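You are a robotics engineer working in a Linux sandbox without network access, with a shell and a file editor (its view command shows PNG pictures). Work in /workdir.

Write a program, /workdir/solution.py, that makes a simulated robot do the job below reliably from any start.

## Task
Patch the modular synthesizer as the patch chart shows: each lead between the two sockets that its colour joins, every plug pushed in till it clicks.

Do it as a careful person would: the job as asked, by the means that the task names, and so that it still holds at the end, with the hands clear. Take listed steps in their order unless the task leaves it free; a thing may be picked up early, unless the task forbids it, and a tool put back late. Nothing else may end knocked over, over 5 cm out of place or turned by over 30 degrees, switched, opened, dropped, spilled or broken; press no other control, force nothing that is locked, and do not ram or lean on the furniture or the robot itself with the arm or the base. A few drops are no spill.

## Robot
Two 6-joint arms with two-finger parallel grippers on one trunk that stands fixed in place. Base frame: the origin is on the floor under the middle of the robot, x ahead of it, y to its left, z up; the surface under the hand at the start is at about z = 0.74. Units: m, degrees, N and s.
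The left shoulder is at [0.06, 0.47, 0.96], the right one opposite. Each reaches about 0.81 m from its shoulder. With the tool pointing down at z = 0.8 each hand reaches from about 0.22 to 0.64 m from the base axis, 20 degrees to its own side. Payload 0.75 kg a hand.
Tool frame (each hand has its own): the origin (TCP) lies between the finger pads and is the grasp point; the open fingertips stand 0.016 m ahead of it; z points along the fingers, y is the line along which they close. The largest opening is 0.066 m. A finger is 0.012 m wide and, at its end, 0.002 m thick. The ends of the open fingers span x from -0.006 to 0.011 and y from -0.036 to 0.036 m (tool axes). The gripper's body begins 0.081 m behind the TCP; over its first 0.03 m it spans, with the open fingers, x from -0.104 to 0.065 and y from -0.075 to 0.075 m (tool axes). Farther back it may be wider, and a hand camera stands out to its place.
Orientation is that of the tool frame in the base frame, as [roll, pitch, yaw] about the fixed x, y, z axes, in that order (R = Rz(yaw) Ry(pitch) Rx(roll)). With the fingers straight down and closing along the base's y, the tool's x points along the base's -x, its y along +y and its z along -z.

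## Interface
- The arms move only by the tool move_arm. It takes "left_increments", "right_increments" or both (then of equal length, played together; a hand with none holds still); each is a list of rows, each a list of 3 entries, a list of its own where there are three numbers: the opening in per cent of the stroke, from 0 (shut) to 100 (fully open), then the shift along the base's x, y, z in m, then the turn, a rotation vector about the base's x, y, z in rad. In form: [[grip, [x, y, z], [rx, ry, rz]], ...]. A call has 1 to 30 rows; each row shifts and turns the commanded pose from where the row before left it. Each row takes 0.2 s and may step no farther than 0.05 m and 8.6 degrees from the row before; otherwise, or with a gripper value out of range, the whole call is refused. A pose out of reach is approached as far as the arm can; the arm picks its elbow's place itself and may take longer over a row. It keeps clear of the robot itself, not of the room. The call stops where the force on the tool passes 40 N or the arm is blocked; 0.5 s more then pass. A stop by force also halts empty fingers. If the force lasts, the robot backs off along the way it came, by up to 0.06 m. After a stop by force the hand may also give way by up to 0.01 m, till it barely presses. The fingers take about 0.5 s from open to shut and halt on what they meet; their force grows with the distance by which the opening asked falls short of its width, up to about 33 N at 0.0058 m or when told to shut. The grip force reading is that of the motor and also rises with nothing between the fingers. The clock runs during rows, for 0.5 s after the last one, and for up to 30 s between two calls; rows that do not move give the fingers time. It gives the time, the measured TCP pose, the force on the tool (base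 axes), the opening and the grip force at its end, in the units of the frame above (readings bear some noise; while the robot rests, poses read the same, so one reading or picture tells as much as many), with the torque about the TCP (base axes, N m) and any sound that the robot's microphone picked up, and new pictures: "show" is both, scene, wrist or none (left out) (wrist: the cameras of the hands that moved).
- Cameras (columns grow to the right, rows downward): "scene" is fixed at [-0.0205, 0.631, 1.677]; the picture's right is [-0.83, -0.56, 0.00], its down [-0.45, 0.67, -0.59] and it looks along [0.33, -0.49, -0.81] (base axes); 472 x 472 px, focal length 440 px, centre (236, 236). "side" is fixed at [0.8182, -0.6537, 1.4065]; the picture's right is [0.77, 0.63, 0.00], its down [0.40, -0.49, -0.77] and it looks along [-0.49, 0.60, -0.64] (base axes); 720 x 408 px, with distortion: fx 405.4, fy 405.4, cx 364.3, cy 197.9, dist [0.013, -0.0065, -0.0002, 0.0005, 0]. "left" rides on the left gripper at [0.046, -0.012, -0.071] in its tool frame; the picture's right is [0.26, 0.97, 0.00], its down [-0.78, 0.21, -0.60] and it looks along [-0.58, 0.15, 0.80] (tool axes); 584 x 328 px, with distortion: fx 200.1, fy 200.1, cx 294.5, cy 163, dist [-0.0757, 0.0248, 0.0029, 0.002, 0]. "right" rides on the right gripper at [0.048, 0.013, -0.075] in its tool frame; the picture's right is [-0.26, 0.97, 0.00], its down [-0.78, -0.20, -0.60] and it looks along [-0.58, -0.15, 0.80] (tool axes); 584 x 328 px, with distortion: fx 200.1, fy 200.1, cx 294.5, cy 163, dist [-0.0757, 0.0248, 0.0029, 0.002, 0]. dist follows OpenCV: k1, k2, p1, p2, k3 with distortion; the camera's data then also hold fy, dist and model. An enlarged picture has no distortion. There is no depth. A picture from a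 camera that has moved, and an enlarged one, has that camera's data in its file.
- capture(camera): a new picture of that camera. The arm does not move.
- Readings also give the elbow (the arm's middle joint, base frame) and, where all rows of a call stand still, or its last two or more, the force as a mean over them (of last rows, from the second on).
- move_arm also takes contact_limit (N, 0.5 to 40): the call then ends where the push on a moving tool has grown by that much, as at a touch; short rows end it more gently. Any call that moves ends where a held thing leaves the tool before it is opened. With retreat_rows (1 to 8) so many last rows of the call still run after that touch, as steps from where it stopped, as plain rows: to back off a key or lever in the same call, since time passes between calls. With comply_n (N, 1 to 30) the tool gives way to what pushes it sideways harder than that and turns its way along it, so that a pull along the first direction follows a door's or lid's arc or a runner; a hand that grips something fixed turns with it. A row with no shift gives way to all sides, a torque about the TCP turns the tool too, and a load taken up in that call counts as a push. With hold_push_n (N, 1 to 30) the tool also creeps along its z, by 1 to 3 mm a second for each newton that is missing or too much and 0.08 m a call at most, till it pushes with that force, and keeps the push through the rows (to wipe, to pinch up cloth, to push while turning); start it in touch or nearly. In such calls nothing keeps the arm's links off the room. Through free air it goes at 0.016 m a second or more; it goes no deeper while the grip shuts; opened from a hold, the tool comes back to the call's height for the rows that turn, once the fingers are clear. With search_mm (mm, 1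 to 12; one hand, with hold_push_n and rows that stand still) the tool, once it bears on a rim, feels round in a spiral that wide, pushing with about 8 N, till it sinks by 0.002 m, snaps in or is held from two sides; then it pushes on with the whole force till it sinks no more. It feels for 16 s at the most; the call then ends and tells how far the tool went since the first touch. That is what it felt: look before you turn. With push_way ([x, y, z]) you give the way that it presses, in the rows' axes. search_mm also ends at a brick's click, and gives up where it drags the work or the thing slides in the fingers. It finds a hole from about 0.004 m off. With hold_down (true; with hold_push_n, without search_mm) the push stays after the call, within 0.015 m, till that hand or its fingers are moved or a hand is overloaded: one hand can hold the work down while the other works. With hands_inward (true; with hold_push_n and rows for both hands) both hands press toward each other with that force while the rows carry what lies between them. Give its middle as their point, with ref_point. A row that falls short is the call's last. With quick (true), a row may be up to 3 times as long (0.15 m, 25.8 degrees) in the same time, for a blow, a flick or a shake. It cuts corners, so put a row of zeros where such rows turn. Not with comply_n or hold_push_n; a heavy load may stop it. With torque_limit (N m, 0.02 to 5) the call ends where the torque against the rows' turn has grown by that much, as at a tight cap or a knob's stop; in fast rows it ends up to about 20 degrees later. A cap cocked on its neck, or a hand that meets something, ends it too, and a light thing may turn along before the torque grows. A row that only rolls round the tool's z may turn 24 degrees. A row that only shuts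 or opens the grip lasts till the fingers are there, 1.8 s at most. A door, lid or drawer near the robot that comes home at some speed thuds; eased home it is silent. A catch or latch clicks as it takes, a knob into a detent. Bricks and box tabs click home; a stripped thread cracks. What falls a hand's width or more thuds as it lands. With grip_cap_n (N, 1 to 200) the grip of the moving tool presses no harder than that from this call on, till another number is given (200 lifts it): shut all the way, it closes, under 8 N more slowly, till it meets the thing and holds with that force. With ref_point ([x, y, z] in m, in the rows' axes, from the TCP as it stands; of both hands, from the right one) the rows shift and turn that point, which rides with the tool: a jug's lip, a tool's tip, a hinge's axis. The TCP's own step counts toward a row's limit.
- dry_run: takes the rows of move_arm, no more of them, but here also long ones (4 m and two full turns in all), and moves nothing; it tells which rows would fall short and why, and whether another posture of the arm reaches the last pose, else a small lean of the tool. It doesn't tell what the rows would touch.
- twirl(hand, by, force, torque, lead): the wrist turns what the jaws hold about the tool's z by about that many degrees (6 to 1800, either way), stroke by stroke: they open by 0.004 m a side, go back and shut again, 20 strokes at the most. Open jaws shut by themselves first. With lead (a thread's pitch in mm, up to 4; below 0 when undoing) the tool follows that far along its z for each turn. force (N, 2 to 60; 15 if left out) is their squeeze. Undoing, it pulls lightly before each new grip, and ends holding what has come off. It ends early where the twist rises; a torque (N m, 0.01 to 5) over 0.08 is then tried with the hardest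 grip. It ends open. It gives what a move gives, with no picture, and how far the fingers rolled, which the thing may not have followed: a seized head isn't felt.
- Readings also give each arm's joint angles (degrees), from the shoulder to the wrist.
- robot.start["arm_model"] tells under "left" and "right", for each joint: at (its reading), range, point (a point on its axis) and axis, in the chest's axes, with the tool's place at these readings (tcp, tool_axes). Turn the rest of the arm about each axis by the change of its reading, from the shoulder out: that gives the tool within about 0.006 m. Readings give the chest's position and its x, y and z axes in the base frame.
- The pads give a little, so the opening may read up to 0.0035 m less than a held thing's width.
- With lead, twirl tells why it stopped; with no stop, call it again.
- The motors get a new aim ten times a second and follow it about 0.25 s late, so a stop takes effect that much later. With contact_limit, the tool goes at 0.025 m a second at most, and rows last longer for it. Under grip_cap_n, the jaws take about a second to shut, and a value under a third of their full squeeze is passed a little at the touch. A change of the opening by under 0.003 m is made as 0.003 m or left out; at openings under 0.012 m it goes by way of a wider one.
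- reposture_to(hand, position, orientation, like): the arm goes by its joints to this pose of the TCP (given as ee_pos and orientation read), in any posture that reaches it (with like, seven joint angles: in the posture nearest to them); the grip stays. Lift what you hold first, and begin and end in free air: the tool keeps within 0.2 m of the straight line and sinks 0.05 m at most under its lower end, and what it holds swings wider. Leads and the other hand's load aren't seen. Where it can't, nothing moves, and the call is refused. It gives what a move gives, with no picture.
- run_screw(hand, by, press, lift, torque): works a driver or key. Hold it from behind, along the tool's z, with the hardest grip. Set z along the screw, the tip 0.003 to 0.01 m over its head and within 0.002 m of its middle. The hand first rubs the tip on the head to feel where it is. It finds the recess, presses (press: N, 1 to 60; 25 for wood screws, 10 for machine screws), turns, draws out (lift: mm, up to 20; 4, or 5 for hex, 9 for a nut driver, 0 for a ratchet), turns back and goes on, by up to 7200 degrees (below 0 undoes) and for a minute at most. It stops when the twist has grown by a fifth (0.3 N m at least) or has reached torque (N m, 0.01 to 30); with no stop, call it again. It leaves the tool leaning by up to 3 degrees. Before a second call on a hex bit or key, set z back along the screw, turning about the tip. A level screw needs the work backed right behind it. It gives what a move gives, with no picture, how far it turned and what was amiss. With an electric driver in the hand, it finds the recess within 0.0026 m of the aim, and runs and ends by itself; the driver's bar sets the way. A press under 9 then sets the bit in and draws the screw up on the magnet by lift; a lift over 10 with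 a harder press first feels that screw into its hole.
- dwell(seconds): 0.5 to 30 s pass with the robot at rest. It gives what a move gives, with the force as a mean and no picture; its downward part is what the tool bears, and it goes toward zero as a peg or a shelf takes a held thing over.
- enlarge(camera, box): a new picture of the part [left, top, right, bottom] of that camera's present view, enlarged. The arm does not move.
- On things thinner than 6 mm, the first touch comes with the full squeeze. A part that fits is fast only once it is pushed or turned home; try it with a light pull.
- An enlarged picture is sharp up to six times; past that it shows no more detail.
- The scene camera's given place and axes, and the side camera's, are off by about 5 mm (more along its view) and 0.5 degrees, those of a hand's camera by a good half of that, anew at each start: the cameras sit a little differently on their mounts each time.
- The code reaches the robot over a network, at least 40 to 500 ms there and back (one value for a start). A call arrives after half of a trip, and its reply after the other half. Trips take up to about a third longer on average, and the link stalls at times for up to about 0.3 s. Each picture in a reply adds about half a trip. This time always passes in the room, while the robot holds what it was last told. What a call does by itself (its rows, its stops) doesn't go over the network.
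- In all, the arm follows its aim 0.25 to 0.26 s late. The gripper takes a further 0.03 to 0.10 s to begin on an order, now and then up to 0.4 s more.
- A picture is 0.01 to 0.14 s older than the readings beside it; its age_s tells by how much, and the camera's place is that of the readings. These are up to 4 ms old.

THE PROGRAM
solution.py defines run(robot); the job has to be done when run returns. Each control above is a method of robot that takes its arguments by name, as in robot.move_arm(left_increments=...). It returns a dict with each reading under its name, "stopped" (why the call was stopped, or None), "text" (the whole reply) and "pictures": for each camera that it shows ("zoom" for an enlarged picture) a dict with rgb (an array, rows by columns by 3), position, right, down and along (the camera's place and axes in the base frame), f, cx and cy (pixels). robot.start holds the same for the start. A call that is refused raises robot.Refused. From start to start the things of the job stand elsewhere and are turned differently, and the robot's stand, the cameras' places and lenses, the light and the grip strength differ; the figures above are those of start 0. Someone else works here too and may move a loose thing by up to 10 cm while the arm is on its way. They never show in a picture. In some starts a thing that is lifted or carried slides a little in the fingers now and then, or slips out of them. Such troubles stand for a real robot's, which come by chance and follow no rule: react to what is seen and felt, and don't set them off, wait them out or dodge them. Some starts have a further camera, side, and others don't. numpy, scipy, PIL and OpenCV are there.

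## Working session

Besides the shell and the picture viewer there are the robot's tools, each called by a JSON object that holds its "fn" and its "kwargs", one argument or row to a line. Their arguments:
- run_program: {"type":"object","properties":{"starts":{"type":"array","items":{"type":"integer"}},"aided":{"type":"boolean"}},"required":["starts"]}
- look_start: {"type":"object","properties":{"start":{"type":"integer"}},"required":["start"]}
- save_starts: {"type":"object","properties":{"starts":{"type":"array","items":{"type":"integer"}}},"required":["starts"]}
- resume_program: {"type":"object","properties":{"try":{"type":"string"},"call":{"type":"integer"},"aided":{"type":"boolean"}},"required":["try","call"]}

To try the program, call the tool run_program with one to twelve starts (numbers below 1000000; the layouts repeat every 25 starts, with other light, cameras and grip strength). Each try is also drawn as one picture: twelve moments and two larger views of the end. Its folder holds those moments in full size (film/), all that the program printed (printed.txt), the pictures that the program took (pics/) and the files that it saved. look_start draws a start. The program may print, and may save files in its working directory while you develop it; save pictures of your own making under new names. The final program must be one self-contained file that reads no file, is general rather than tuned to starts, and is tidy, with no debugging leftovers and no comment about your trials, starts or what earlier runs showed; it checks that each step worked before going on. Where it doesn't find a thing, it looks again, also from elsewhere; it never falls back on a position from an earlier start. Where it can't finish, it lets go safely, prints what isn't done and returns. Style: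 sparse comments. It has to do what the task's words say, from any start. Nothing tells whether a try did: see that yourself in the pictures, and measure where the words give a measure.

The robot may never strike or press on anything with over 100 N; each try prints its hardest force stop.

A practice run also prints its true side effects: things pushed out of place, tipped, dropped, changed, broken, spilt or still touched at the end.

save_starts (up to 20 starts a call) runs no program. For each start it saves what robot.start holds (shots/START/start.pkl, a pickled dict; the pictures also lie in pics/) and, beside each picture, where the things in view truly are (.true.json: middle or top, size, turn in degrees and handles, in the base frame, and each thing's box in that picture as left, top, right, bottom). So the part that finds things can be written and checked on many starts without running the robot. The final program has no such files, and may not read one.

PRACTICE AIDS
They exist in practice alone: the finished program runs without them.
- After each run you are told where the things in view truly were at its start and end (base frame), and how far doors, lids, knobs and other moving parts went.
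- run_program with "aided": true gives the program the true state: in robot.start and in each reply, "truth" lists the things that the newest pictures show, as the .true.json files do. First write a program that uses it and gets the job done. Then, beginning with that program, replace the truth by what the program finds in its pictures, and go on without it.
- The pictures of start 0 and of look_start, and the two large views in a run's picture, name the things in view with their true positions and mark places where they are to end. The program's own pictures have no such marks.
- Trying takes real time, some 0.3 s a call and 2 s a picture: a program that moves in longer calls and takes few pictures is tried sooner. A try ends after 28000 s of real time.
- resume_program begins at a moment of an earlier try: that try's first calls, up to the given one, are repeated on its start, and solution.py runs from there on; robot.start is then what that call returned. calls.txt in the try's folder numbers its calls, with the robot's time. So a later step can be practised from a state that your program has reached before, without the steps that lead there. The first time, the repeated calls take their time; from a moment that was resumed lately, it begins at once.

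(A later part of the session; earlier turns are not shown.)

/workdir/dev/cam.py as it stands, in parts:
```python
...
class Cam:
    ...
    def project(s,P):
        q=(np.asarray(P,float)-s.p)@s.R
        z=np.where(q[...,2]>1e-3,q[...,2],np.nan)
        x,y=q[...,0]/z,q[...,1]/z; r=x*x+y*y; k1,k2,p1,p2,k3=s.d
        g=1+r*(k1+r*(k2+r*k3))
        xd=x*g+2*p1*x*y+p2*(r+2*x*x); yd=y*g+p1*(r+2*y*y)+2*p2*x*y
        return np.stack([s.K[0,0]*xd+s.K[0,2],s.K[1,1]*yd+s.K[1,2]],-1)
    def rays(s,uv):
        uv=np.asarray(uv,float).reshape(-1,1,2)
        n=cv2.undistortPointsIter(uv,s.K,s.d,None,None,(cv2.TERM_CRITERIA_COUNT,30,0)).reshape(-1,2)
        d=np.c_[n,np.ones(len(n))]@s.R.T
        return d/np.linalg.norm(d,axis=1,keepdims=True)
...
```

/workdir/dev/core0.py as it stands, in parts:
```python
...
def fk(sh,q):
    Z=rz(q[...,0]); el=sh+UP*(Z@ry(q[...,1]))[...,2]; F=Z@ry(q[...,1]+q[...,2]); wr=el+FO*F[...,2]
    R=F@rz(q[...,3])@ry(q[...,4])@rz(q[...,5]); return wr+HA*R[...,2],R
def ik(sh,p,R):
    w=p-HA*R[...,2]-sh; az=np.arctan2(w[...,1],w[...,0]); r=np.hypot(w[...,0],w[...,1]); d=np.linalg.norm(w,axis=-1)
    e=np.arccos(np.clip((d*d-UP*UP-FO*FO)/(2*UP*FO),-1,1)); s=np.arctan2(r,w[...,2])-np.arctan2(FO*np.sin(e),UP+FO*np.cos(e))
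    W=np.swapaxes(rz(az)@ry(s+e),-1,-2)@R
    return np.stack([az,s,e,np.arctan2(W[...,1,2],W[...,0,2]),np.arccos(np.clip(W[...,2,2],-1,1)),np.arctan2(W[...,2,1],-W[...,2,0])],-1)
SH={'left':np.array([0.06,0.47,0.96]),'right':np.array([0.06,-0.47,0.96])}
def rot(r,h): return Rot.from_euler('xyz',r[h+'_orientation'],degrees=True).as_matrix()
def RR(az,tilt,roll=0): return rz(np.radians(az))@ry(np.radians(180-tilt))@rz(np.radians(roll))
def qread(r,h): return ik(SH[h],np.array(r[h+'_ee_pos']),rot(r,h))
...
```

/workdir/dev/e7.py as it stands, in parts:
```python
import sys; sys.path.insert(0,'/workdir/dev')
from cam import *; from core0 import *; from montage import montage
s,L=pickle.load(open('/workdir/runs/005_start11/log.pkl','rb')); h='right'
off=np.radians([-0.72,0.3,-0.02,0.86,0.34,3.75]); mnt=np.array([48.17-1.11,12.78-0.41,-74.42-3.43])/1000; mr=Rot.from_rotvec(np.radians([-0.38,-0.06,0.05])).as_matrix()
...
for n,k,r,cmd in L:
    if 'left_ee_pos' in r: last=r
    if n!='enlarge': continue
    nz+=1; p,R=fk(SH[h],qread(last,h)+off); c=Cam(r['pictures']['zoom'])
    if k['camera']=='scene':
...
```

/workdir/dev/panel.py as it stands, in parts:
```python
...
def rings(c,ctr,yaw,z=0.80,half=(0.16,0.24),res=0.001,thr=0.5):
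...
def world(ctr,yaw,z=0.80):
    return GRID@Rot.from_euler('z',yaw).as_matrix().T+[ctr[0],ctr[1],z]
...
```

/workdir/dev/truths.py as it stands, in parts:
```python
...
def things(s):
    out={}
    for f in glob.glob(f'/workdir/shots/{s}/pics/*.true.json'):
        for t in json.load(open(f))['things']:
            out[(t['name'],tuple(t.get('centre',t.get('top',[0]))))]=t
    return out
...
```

View /workdir/view/m3.png

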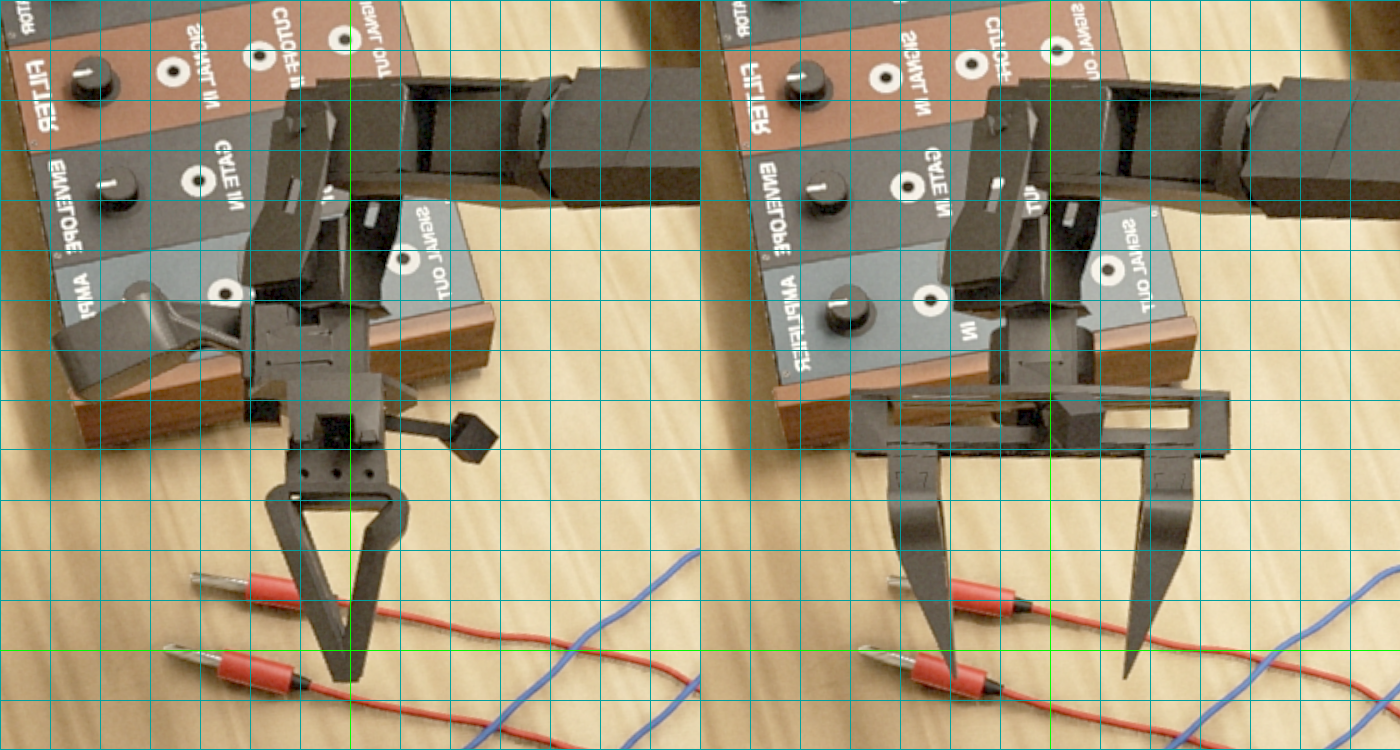

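View /workdir/view/m4.png

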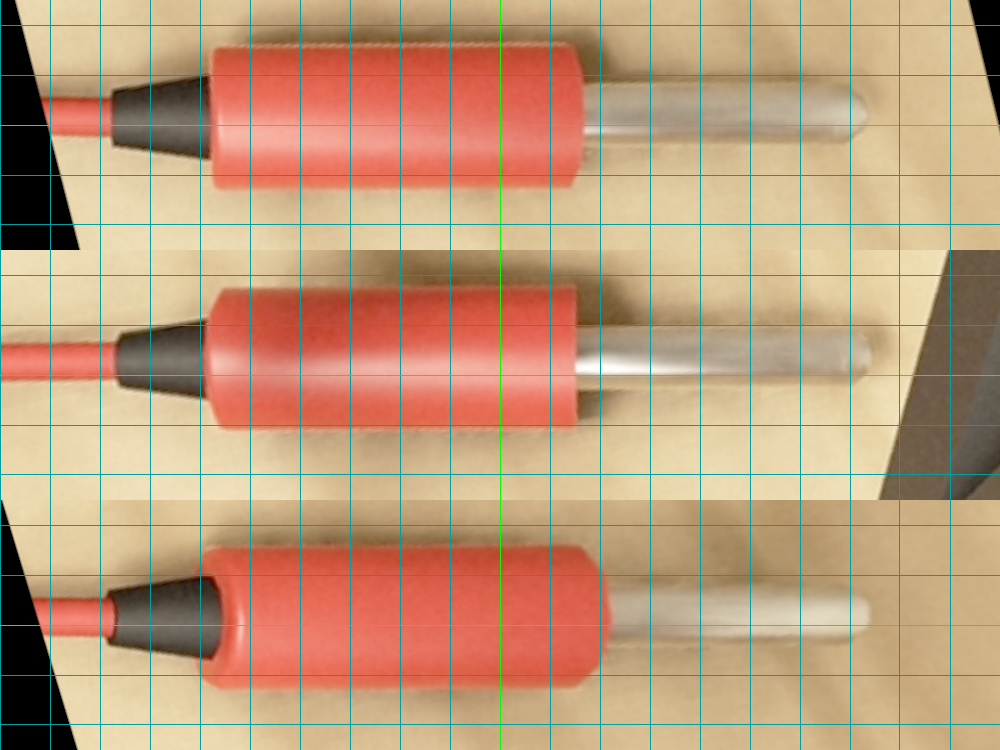

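```bash
cd /workdir
cat > dev/e8.py <<'EOF'
import sys; sys.path.insert(0,'/workdir/dev')
from cam import *; from core0 import *; from scipy.optimize import least_squares; from scipy import ndimage as ndi
s,L=pickle.load(open('/workdir/runs/005_start11/log.pkl','rb')); h='right'
mnt=np.array([48.17-1.11,12.78-0.41,-74.42-3.43])/1000; mr=Rot.from_rotvec(np.radians([-0.38,-0.06,0.05])).as_matrix()
V=[]; last=s
for i,(n,k,r,cmd) in enumerate(L[:10]):
    if 'left_ee_pos' in r: last=r
    for nm,p in r['pictures'].items():
        c=Cam(p); c.R=mr@rot(last,h).T@c.R; c.p=mnt.copy(); o=last[h+'_opening']; print(i,nm,o)
        if o>0.02: V.append((c,o,c.rgb.astype(np.float32).mean(2)))
print(Rot.from_matrix(rot(last,h).T@Cam(p).R).as_matrix())
def edges(x,o,sg):
    A=np.array([x[0],sg*(o/2+x[1]),x[2]]); B=np.array([x[3],sg*(o/2+x[4]),x[5]])
    A2=np.array([x[6],sg*(o/2+x[7]),-0.025]); B2=np.array([x[8],sg*(o/2+x[9]),-0.015])
    return [(A2,A),(A,B),(B,B2)]
x=np.array([-0.0015,0,0.0158,0.0085,0.001,0.0158,-0.014,0.0035,0.0135,0.009,0])
for it in range(5):
    obs=[]
    for c,o,g in V:
        c.p=mnt+[0,x[10],0]; W=(6 if it<2 else 3)*c.K[0,0]/200
        for sg in(-1,1):
            for e,(a,b) in enumerate(edges(x,o,sg)):
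                for t in np.linspace(0.15,0.85,8):
                    u=c.project(a+t*(b-a)); d=c.project(a+(t+.01)*(b-a))-u; d/=np.linalg.norm(d); n=np.array([-d[1],d[0]])
                    ts=np.linspace(-W,W,49); pts=u+ts[:,None]*n
                    if pts.min()<0 or pts[:,1].max()>326: continue
                    v=ndi.map_coordinates(g,pts.T[::-1],order=1); gr=np.abs(np.gradient(ndi.gaussian_filter1d(v,2)))
                    if np.ptp(v)<40: continue
                    w=np.maximum(gr-0.4*gr.max(),0); obs.append((c,o,sg,e,u+n*(w@ts/w.sum())))
    def res(x):
        out=[]
        for c,o,sg,e,u in obs:
            c.p=mnt+[0,x[10],0]; a,b=edges(x,o,sg)[e]; n=np.cross(a-c.p,b-c.p); out.append(c.rays(u)[0]@n/np.linalg.norm(n)*200)
        return np.r_[out,(x[2]-x[5])*300]
    r=least_squares(res,x,loss='soft_l1',f_scale=0.3,x_scale=0.001); x=r.x; print(len(obs),np.median(np.abs(r.fun)),np.abs(r.fun).mean(),x*1000)
EOF
python3 dev/e8.py
```

```text
3 right 0.0659
4 right 0.0499
5 right 0.0331
6 right 0.0172
7 right 0.0
9 zoom 0.0655
[[-0.257 -0.776 -0.576]
 [ 0.966 -0.207 -0.153]
 [-0.001 -0.596  0.803]]
184 0.10476425882705528 0.16591614479330474 [ -1.171  -0.17   14.962   8.879   0.097  15.619 -15.104   3.689  14.781  13.98   -0.444]
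186 0.11356183557976968 0.12991808109880115 [ -1.202  -0.161  14.996   8.88    0.079  15.549 -14.968   3.635  14.49   15.238  -0.444]
185 0.11474571314464638 0.13026045897527896 [ -1.204  -0.175  14.968   8.866   0.091  15.602 -14.982   3.631  14.617  14.746  -0.445]
185 0.1124122011468944 0.1284691176339038 [ -1.208  -0.173  14.973   8.877   0.081  15.573 -14.977   3.629  14.504  15.177  -0.445]
185 0.11627371906360064 0.1302612616493772 [ -1.204  -0.175  14.967   8.866   0.09   15.6   -14.984   3.631  14.602  14.813  -0.445]
```

```bash
cd /workdir
cat > dev/e9.py <<'EOF'
import sys; sys.path.insert(0,'/workdir/dev')
from cam import *; from core0 import *; from truths import things; import json
COL=dict(red=(0,0,255),orange=(0,128,255),yellow=(0,220,220),green=(0,160,0),blue=(255,0,0),wood=(60,60,60))
img=np.full((700,1500,3),255,np.uint8); S={k:[] for k in COL}
for s in range(25):
    st=pickle.load(open(f'/workdir/shots/{s}/start.pkl','rb'))
    for cam in('left','right','scene'):
        rgb=st['pictures'][cam]['rgb']; hsv=cv2.cvtColor(cv2.blur(rgb,(3,3)),cv2.COLOR_RGB2HSV_FULL).astype(float); H=hsv[...,0]*360/256
        m=(H>20)&(H<55)&(hsv[...,1]>70)&(hsv[...,1]<170)&(hsv[...,2]>100); wood=np.median(rgb[m],0); S['wood'].append((wood,wood))
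        for t in json.load(open(f'/workdir/shots/{s}/pics/000_{cam}.true.json'))['things']:
            if 'plug' not in t['name']: continue
            c=t['name'].split()[0]; l,tp,r,b=t['box']; sub=hsv[max(tp,0):b+1,max(l,0):r+1]
            if sub.size<200: continue
            h0=dict(red=2,orange=22,yellow=48,green=120,blue=222)[c]; dh=np.abs((sub[...,0]*360/256-h0+180)%360-180)
            sc=sub[...,1]*(dh<(30 if c in('green','blue') else 12))*(sub[...,2]>0.5*wood[0] if c in('yellow','orange') else sub[...,2]>50)
            sc=cv2.erode(sc,np.ones((3,3)))
            if sc.max()<(150 if c!='green' else 120): continue
            i,j=np.unravel_index(sc.argmax(),sc.shape); S[c].append((cv2.blur(rgb,(3,3))[max(tp,0)+i,max(l,0)+j].astype(float),wood))
for c,v in S.items():
    v=np.array(v); print(c,len(v),'rgb',np.median(v[:,0],0),'rel',np.percentile(v[:,0]/v[:,1],[5,50,95],axis=0).ravel())
    for a,w in v:
        for k,x in enumerate((a,a/w*[190,150,95])):
            u=np.log((x[0]+8)/(x[1]+8)); vv=np.log((x[1]+8)/(x[2]+8))
            cv2.circle(img,(int(k*750+300+u*170),int(430-vv*220)),3,COL[c],-1)
cv2.imwrite('/workdir/view/m3.png',img)
print(np.percentile(np.array(S['wood'])[:,0],[0,5,50,95,100],axis=0))
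# sag
from scipy.optimize import least_squares
for run in('004_start2','004_start11'):
  s,L=pickle.load(open(f'/workdir/runs/{run}/log.pkl','rb'))
  for h in SH:
    D=[]; prev=qread(s,h)
    for n,k,r,cmd in L:
        if h+'_increments' in k:
            q=qread(r,h)
            if h in r['pictures']: D.append((q,cmd[h],np.sign(q-prev)*(np.abs(q-prev)>0.01)))
            prev=q
    Q,C,Sg=map(np.array,zip(*D)); p,R=fk(SH[h],C); _,Rq=fk(SH[h],Q); tz=Rq[...,2]; out=np.cos(Q[:,0])*tz[:,0]+np.sin(Q[:,0])*tz[:,1]
    def res(x):
        C2=ik(SH[h],p+x[:3],R@Rot.from_rotvec(x[3:6]).as_matrix()); e=Q-C2+x[6:12]*Sg
        e[:,1]-=x[12]*(1.6*np.sin(Q[:,1])+np.sin(Q[:,1]+Q[:,2])+0.3*out); e[:,2]-=x[13]*(np.sin(Q[:,1]+Q[:,2])+0.3*out); e[:,4]-=x[14]*out
        return np.degrees(e).ravel()
    r=least_squares(res,np.zeros(15),loss='soft_l1',f_scale=0.3); print(run,h,r.x[:3]*1000,np.degrees(r.x[3:6]),'h',np.degrees(r.x[6:12]),'sag',np.degrees(r.x[12:]),'rms',res(r.x).reshape(-1,6).std(0))
EOF
python3 dev/e9.py
```

```text
Traceback (most recent call last):
  File "/workdir/dev/e9.py", line 12, in <module>
    c=t['name'].split()[0]; l,tp,r,b=t['box']; sub=hsv[max(tp,0):b+1,max(l,0):r+1]
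                                     ~^^^^^^^
KeyError: 'box'
```

View /workdir/view/m3.png

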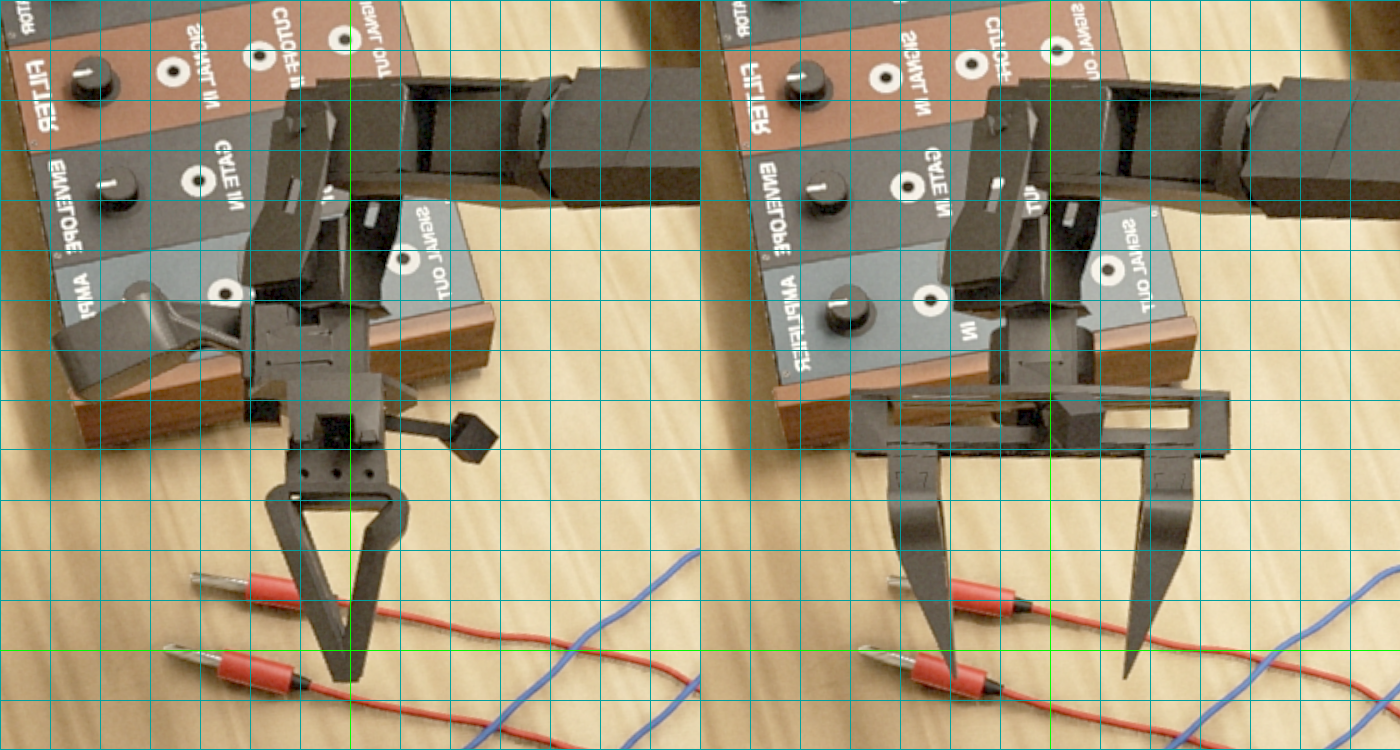

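```bash
cd /workdir; sed -i "s/if 'plug' not in t\['name'\]: continue/if 'plug' not in t['name'] or 'box' not in t: continue/" dev/e9.py; python3 dev/e9.py
```

```text
red 101 rgb [126.  26.  15.] rel [0.491 0.074 0.047 0.699 0.183 0.162 0.93  0.319 0.338]
orange 120 rgb [177.   77.   24.5] rel [0.728 0.311 0.084 0.98  0.542 0.249 1.231 0.789 0.427]
yellow 112 rgb [176.  126.   33.5] rel [0.723 0.649 0.182 0.979 0.893 0.343 1.231 1.232 0.679]
green 64 rgb [ 49. 103.  41.] rel [0.183 0.484 0.218 0.281 0.685 0.412 0.427 0.917 0.608]
blue 31 rgb [ 42.  68. 129.] rel [0.089 0.272 0.914 0.206 0.456 1.323 0.282 0.543 1.476]
wood 75 rgb [182. 146.  98.] rel [1. 1. 1. 1. 1. 1. 1. 1. 1.]
[[135.  105.   70. ]
 [156.  117.7  76.5]
 [182.  146.   98. ]
 [223.6 184.9 127.3]
 [232.  201.  137. ]]
004_start2 left [-1.22   0.097  7.96 ] [ 0.765 -0.855  0.005] h [0.187 0.627 0.414 0.191 0.179 0.242] sag [ 0.776  0.28  -0.205] rms [0.218 0.232 0.242 0.228 0.222 0.262]
004_start2 right [ 1.798  0.647 11.634] [-1.197 -0.972  0.005] h [0.145 0.611 0.47  0.323 0.101 0.2  ] sag [0.444 0.721 0.281] rms [0.173 0.204 0.302 0.233 0.254 0.171]
004_start11 left [-1.249  0.905  8.554] [ 0.443 -1.217  0.108] h [0.153 0.604 0.398 0.083 0.021 0.24 ] sag [ 0.714  0.342 -0.145] rms [0.155 0.273 0.395 0.223 0.282 0.28 ]
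004_start11 right [ 1.153 -0.046 10.824] [-1.16  -0.885 -0.081] h [0.188 0.638 0.436 0.381 0.059 0.207] sag [0.559 0.565 0.269] rms [0.144 0.166 0.234 0.176 0.2   0.156]
```

View /workdir/view/m3.png

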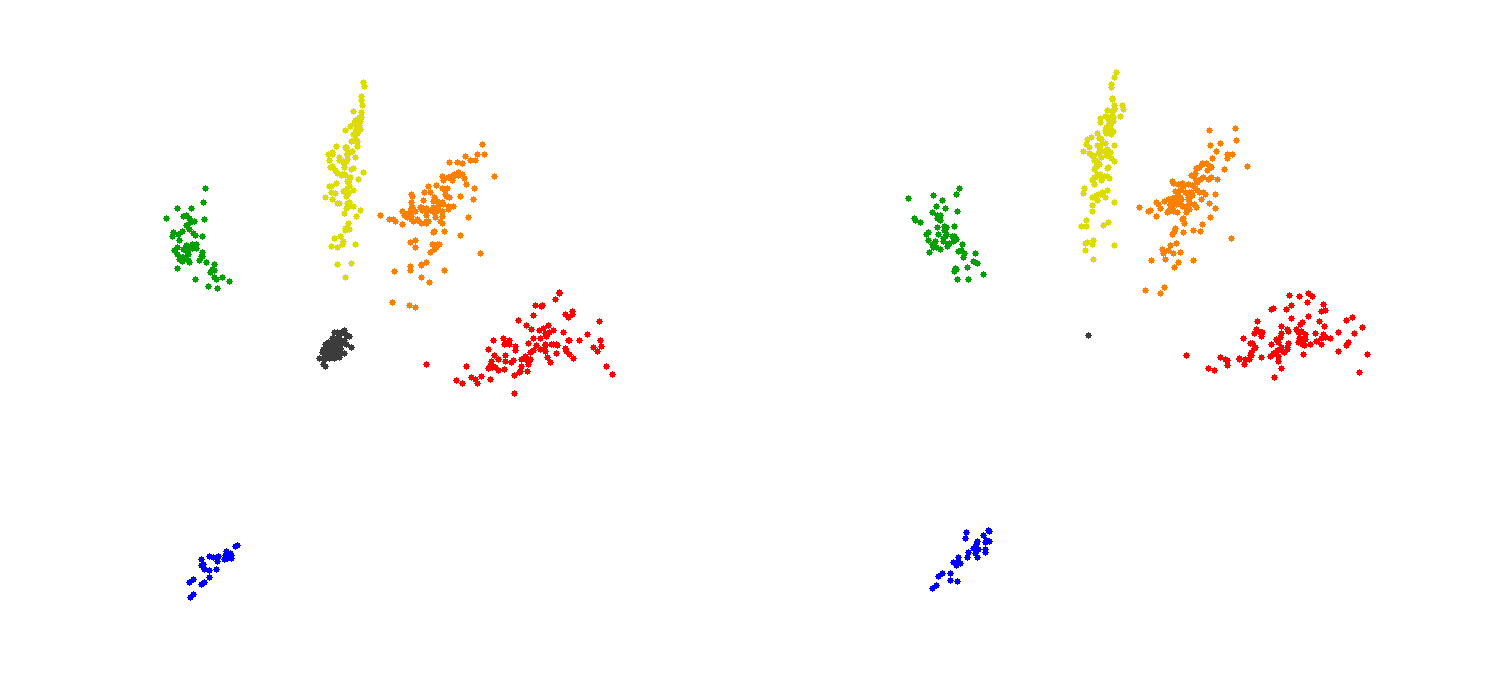

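```bash
cd /workdir
cat > dev/e10.py <<'EOF'
import sys; sys.path.insert(0,'/workdir/dev')
from core0 import *; from truths import things; from panel import *
lay={}
for s in range(25):
    T=things(s); st=pickle.load(open(f'/workdir/shots/{s}/start.pkl','rb')); best=None
    for cam in('scene','side'):
        c=Cam(st['pictures'][cam]); C,_,_=rings(c,[0.5,0],0,half=(0.2,0.35),thr=0.45)
        for yaw in np.radians(np.arange(-20,20,1.)):
            W=world([0,0],yaw)[:,:2]; O=(C[:,None,:2]-W[None]).reshape(-1,2)
            D=np.linalg.norm(O[:,None,None]+W[None,:,None]-C[None,None,:,:2],axis=3).min(2); sc=np.exp(-(D/0.004)**2).sum(1)
            if best is None or sc.max()>best[0]: best=(sc.max(),O[sc.argmax()],yaw)
    lay[s]=best; W=world(best[1],best[2]); out=[]
    for sock,h in(((2,0),'left'),((1,0),'left'),((2,2),'right'),((3,0),'right')):
        P=W[SOCK.index(sock)]+[0,0,0.05]; az=np.degrees(np.arctan2(*(P-SH[h])[1::-1]))
        f=[t for t in range(0,70,2) if ik(SH[h],P,RR(az,t))[2]>np.radians(22)]; out.append(f[0] if f else 99)
    pk=[]
    for k,t in sorted(T.items()):
        if 'plug' not in k[0]: continue
        a=(t['yaw']-90+90)%180-90; d=np.array([np.cos(np.radians(a)),np.sin(np.radians(a)),0]); h='left' if k[0].split()[0] in('orange','yellow','green') else 'right'; r=[]
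        for off in(0.02,-0.012):
            P=np.array(t['centre'])+off*d; f=[th for th in range(0,60,2) for side in(-0.12,0,0.12) if (lambda R: ik(SH[h],P-0.01*R[:,2],R)[2]>np.radians(22))(Rot.from_rotvec(side*d).as_matrix()@RR(a,th))]; r.append(f[0] if f else 99)
        if r[0]>25: pk.append((k[0][:3],r))
    print(s,'%.0f'%best[0],best[1],'%.0f'%np.degrees(best[2]),'insert tilt',out,pk)
pickle.dump(lay,open('/workdir/dev/layouts.pkl','wb'))
EOF
python3 dev/e10.py
```

```text
0 13 [0.432 0.026] -5 insert tilt [4, 0, 0, 0] []
1 13 [ 0.508 -0.071] 9 insert tilt [38, 22, 0, 2] []
2 13 [ 0.45  -0.004] 5 insert tilt [12, 0, 0, 0] []
3 12 [ 0.425 -0.081] 7 insert tilt [26, 8, 0, 0] []
4 13 [ 0.437 -0.096] -1 insert tilt [32, 16, 0, 0] [('ora', [52, 38]), ('ora', [38, 28])]
5 13 [ 0.503 -0.012] 13 insert tilt [24, 8, 0, 12] []
6 13 [0.48  0.108] 6 insert tilt [0, 0, 24, 28] [('blu', [36, 24])]
7 13 [ 0.5   -0.049] -15 insert tilt [34, 24, 0, 0] [('red', [38, 26])]
8 12 [ 0.511 -0.092] 11 insert tilt [44, 26, 0, 0] []
9 13 [ 0.516 -0.103] 5 insert tilt [50, 32, 0, 0] []
10 13 [0.513 0.009] 0 insert tilt [22, 10, 8, 14] []
11 13 [0.451 0.018] 5 insert tilt [8, 0, 0, 4] []
12 13 [0.499 0.061] -3 insert tilt [10, 0, 18, 20] []
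13 13 [0.481 0.112] -5 insert tilt [0, 0, 30, 26] []
14 13 [ 0.451 -0.1  ] 16 insert tilt [34, 16, 0, 0] []
15 13 [0.471 0.042] 15 insert tilt [6, 0, 6, 16] []
16 13 [0.533 0.061] 4 insert tilt [16, 4, 22, 30] []
17 13 [ 0.441 -0.109] -13 insert tilt [38, 24, 0, 0] []
18 12 [0.508 0.016] -14 insert tilt [22, 12, 14, 10] []
19 13 [ 0.462 -0.007] -16 insert tilt [16, 8, 0, 0] []
20 11 [0.513 0.047] -4 insert tilt [16, 4, 18, 20] []
21 8 [ 0.43  -0.089] 19 insert tilt [26, 8, 0, 0] []
22 13 [ 0.472 -0.002] -7 insert tilt [18, 6, 2, 0] []
23 12 [ 0.493 -0.077] 5 insert tilt [38, 22, 0, 0] []
24 12 [ 0.442 -0.089] -5 insert tilt [32, 18, 0, 0] []
```

```bash
cd /workdir; ls; ls dev runs; cat dev/core0.py; cat dev/cam.py; cat dev/panel.py
```

```text
dev
pics
runs
shots
solution.py
start0
view
dev:
cal_004_start11.pkl
cal_004_start2.pkl
cam.py
core0.py
e1.py
e10.py
e2.py
e3.py
e4.py
e5.py
e6.py
e7.py
e8.py
e9.py
kin.py
layouts.pkl
montage.py
panel.py
truths.py
x2.py
x3.py

runs:
003_start1
004_start11
004_start2
005_start11
import pickle, time
import numpy as np, cv2
from scipy.spatial.transform import Rotation as Rot
np.set_printoptions(precision=3,suppress=True,linewidth=200)
def rz(a):
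    c,s=np.cos(a),np.sin(a); o,i=0*c,0*c+1
    return np.stack([np.stack([c,-s,o],-1),np.stack([s,c,o],-1),np.stack([o,o,i],-1)],-2)
def ry(a):
    c,s=np.cos(a),np.sin(a); o,i=0*c,0*c+1
    return np.stack([np.stack([c,o,s],-1),np.stack([o,i,o],-1),np.stack([-s,o,c],-1)],-2)
UP,FO,HA,BEND=np.hypot(0.3,0.06),0.3,0.2,np.arctan2(0.06,0.3)
def fk(sh,q):
    Z=rz(q[...,0]); el=sh+UP*(Z@ry(q[...,1]))[...,2]; F=Z@ry(q[...,1]+q[...,2]); wr=el+FO*F[...,2]
    R=F@rz(q[...,3])@ry(q[...,4])@rz(q[...,5]); return wr+HA*R[...,2],R
def ik(sh,p,R):
    w=p-HA*R[...,2]-sh; az=np.arctan2(w[...,1],w[...,0]); r=np.hypot(w[...,0],w[...,1]); d=np.linalg.norm(w,axis=-1)
    e=np.arccos(np.clip((d*d-UP*UP-FO*FO)/(2*UP*FO),-1,1)); s=np.arctan2(r,w[...,2])-np.arctan2(FO*np.sin(e),UP+FO*np.cos(e))
    W=np.swapaxes(rz(az)@ry(s+e),-1,-2)@R
    return np.stack([az,s,e,np.arctan2(W[...,1,2],W[...,0,2]),np.arccos(np.clip(W[...,2,2],-1,1)),np.arctan2(W[...,2,1],-W[...,2,0])],-1)
SH={'left':np.array([0.06,0.47,0.96]),'right':np.array([0.06,-0.47,0.96])}
def rot(r,h): return Rot.from_euler('xyz',r[h+'_orientation'],degrees=True).as_matrix()
def RR(az,tilt,roll=0): return rz(np.radians(az))@ry(np.radians(180-tilt))@rz(np.radians(roll))
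def qread(r,h): return ik(SH[h],np.array(r[h+'_ee_pos']),rot(r,h))
class Bot:
    def __init__(s,robot):
        s.robot=robot; s.log=[]; s.r=robot.start; s.cmd={h:qread(s.r,h) for h in SH}; s.g={h:100 for h in SH}
    def call(s,name,**k):
        r=getattr(s.robot,name)(**k); s.log.append((name,k,r,{h:s.cmd[h].copy() for h in SH}))
        if 'left_ee_pos' in r: s.r=r
        x=[l for l in r['text'].split('\n') if not l.startswith(('left_','right_','chest','time','left joints','right joints'))]
        if x and name=='move_arm': print('   #',len(s.log),r['stopped'],[l[:300] for l in x if 'truth' not in l])
        return r
    def goq(s,h,q,g=None,show='none',still=2,step=0.04,line=False,**kw):
        if g is not None: s.g[h]=g
        q0=s.cmd[h]
        for n in range(1,200):
            t=np.linspace(0,1,n+1)[:,None]
            if line:
                (p0,R0),(p1,R1)=fk(SH[h],q0),fk(SH[h],q); P=p0+t*(p1-p0); R=Rot.from_rotvec(t*Rot.from_matrix(R1@R0.T).as_rotvec()).as_matrix()@R0
            else: P,R=fk(SH[h],q0+t*(q-q0))
            d=np.diff(P,axis=0); w=Rot.from_matrix(R[1:]@np.swapaxes(R[:-1],1,2)).as_rotvec()
            if np.linalg.norm(d,axis=1).max()<step and np.linalg.norm(w,axis=1).max()<0.14: break
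        rows=[[s.g[h],a.tolist(),b.tolist()] for a,b in zip(d,w)]+[[s.g[h],[0,0,0],[0,0,0]]]*still
        s.cmd[h]=q.copy()
        while rows:
            r=s.call('move_arm',**{h+'_increments':rows[:30],'show':show if len(rows)<=30 else 'none'},**kw); rows=rows[30:]
        return r
    def go(s,h,p,R,**k): return s.goq(h,ik(SH[h],np.array(p,float),R),**k)
    def save(s): pickle.dump((s.robot.start,s.log),open('log.pkl','wb'))
import numpy as np, cv2
from scipy.spatial.transform import Rotation as Rot
class Cam:
    def __init__(s,p):
        s.rgb=p['rgb']; s.p=np.array(p['position'],float)
        R=np.stack([p['right'],p['down'],p['along']],1).astype(float)
        u,_,vt=np.linalg.svd(R); s.R=u@vt
        s.K=np.array([[p['f'],0,p['cx']],[0,p.get('fy',p['f']),p['cy']],[0,0,1.]])
        s.d=np.array(p.get('dist',np.zeros(5)),float)
    def project(s,P):
        q=(np.asarray(P,float)-s.p)@s.R
        z=np.where(q[...,2]>1e-3,q[...,2],np.nan)
        x,y=q[...,0]/z,q[...,1]/z; r=x*x+y*y; k1,k2,p1,p2,k3=s.d
        g=1+r*(k1+r*(k2+r*k3))
        xd=x*g+2*p1*x*y+p2*(r+2*x*x); yd=y*g+p1*(r+2*y*y)+2*p2*x*y
        return np.stack([s.K[0,0]*xd+s.K[0,2],s.K[1,1]*yd+s.K[1,2]],-1)
    def rays(s,uv):
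        uv=np.asarray(uv,float).reshape(-1,1,2)
        n=cv2.undistortPointsIter(uv,s.K,s.d,None,None,(cv2.TERM_CRITERIA_COUNT,30,0)).reshape(-1,2)
        d=np.c_[n,np.ones(len(n))]@s.R.T
        return d/np.linalg.norm(d,axis=1,keepdims=True)
    def on_plane(s,uv,z):
        d=s.rays(uv); return s.p+d*((z-s.p[2])/d[:,2])[:,None]
    def warp(s,P):
        uv=np.nan_to_num(s.project(P),nan=-10).clip(-10,5000).astype(np.float32)
        return cv2.remap(s.rgb,uv[...,0],uv[...,1],cv2.INTER_LINEAR)
def topview(c,ctr,yaw,half,res,z):
    a=np.arange(-half[0],half[0],res); b=np.arange(-half[1],half[1],res)
    A,B=np.meshgrid(-a,-b,indexing='ij'); cs,sn=np.cos(yaw),np.sin(yaw)
    P=np.stack([ctr[0]+cs*A-sn*B,ctr[1]+sn*A+cs*B,np.full_like(A,z)],-1)
    return c.warp(P),P
import numpy as np, cv2, itertools
from cam import *
from scipy.optimize import least_squares
from scipy import ndimage as ndi
SOCK=[(c,r) for c in range(5) for r in range(3) if (c,r) not in((0,2),(3,2))]
GRID=np.array([[0.024-0.046*r,0.132-0.066*c,0] for c,r in SOCK])
def ring_kernel(res):
    n=int(0.0125/res)+1; y,x=np.mgrid[-n:n+1,-n:n+1]*res; r=np.hypot(x,y)
    k=np.clip((0.0083-r)/res+.5,0,1)*np.clip((r-0.0035)/res+.5,0,1)
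    m=(r<0.0118).astype(np.float32)
    k=cv2.GaussianBlur(k.astype(np.float32),(0,0),0.0008/res)
    return k,m
def ncc(g,k,m):
    k=(k-(k*m).sum()/m.sum())*m; k/=np.sqrt((k*k).sum())
    f=lambda a,b: cv2.filter2D(a,-1,b.astype(np.float32),borderType=cv2.BORDER_REPLICATE)
    num=f(g,k); v=f(g*g,m)-f(g,m)**2/m.sum()
    return num/np.sqrt(np.maximum(v,0)+m.sum()*8.**2)
def rings(c,ctr,yaw,z=0.80,half=(0.16,0.24),res=0.001,thr=0.5):
    im,P=topview(c,ctr,yaw,half,res,z)
    g=im.min(2).astype(np.float32)
    S=ncc(g,*ring_kernel(res))
    pk=np.argwhere((S==ndi.maximum_filter(S,9))&(S>thr))
    out=[]
    for i,j in pk:
        if not(0<i<S.shape[0]-1 and 0<j<S.shape[1]-1): continue
        di=0.5*(S[i-1,j]-S[i+1,j])/(S[i-1,j]-2*S[i,j]+S[i+1,j]); dj=0.5*(S[i,j-1]-S[i,j+1])/(S[i,j-1]-2*S[i,j]+S[i,j+1])
        out.append(np.r_[P[i,j]+di*(P[i+1,j]-P[i,j])+dj*(P[i,j+1]-P[i,j]),S[i,j]])
    return np.array(out).reshape(-1,4),im,S
def world(ctr,yaw,z=0.80):
    return GRID@Rot.from_euler('z',yaw).as_matrix().T+[ctr[0],ctr[1],z]
def pnp(c,W,uv):
    import copy
    def mk(x):
        d=copy.copy(c); d.p=c.p+x[:3]; d.R=Rot.from_rotvec(x[3:]).as_matrix()@c.R; return d
    r=least_squares(lambda x: np.r_[np.nan_to_num(mk(x).project(W)-uv,nan=50).ravel()/0.2,x[:3]/0.02,x[3:]/0.1],np.zeros(6),loss='soft_l1')
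    return mk(r.x),np.abs(r.fun[:-6]).mean()*0.2
def locate(c,ctr,yaw):
    W=world(ctr,yaw); C,_,_=rings(c,ctr,yaw)
    if len(C)<4: return None
    best=None
    for i in range(len(C)):
      for k in range(len(W)):
        if np.linalg.norm(C[i,:2]-W[k,:2])>0.045: continue
        for a in np.radians([-6,-3,0,3,6]):
            Q=(W-W[k])@Rot.from_euler('z',a).as_matrix().T+C[i,:3]
            D=np.linalg.norm(Q[:,None,:2]-C[None,:,:2],axis=2)
            sc=np.sum(np.exp(-(D.min(1)/0.008)**2)*C[D.argmin(1),3])
            if best is None or sc>best[0]: best=(sc,D)
    if best is None: return None
    D=best[1]; tol=0.009
    for it in range(4):
        ok=D.min(1)<tol
        if ok.sum()<4: return None
        uv=c.project(C[D.argmin(1)[ok],:3]); c,e=pnp(c,W[ok],uv)
        C,_,_=rings(c,ctr,yaw); D=np.linalg.norm(W[:,None,:2]-C[None,:,:2],axis=2); tol=[0.007,0.004,0.002,0.002][it]
    return c,ok,uv,e
```

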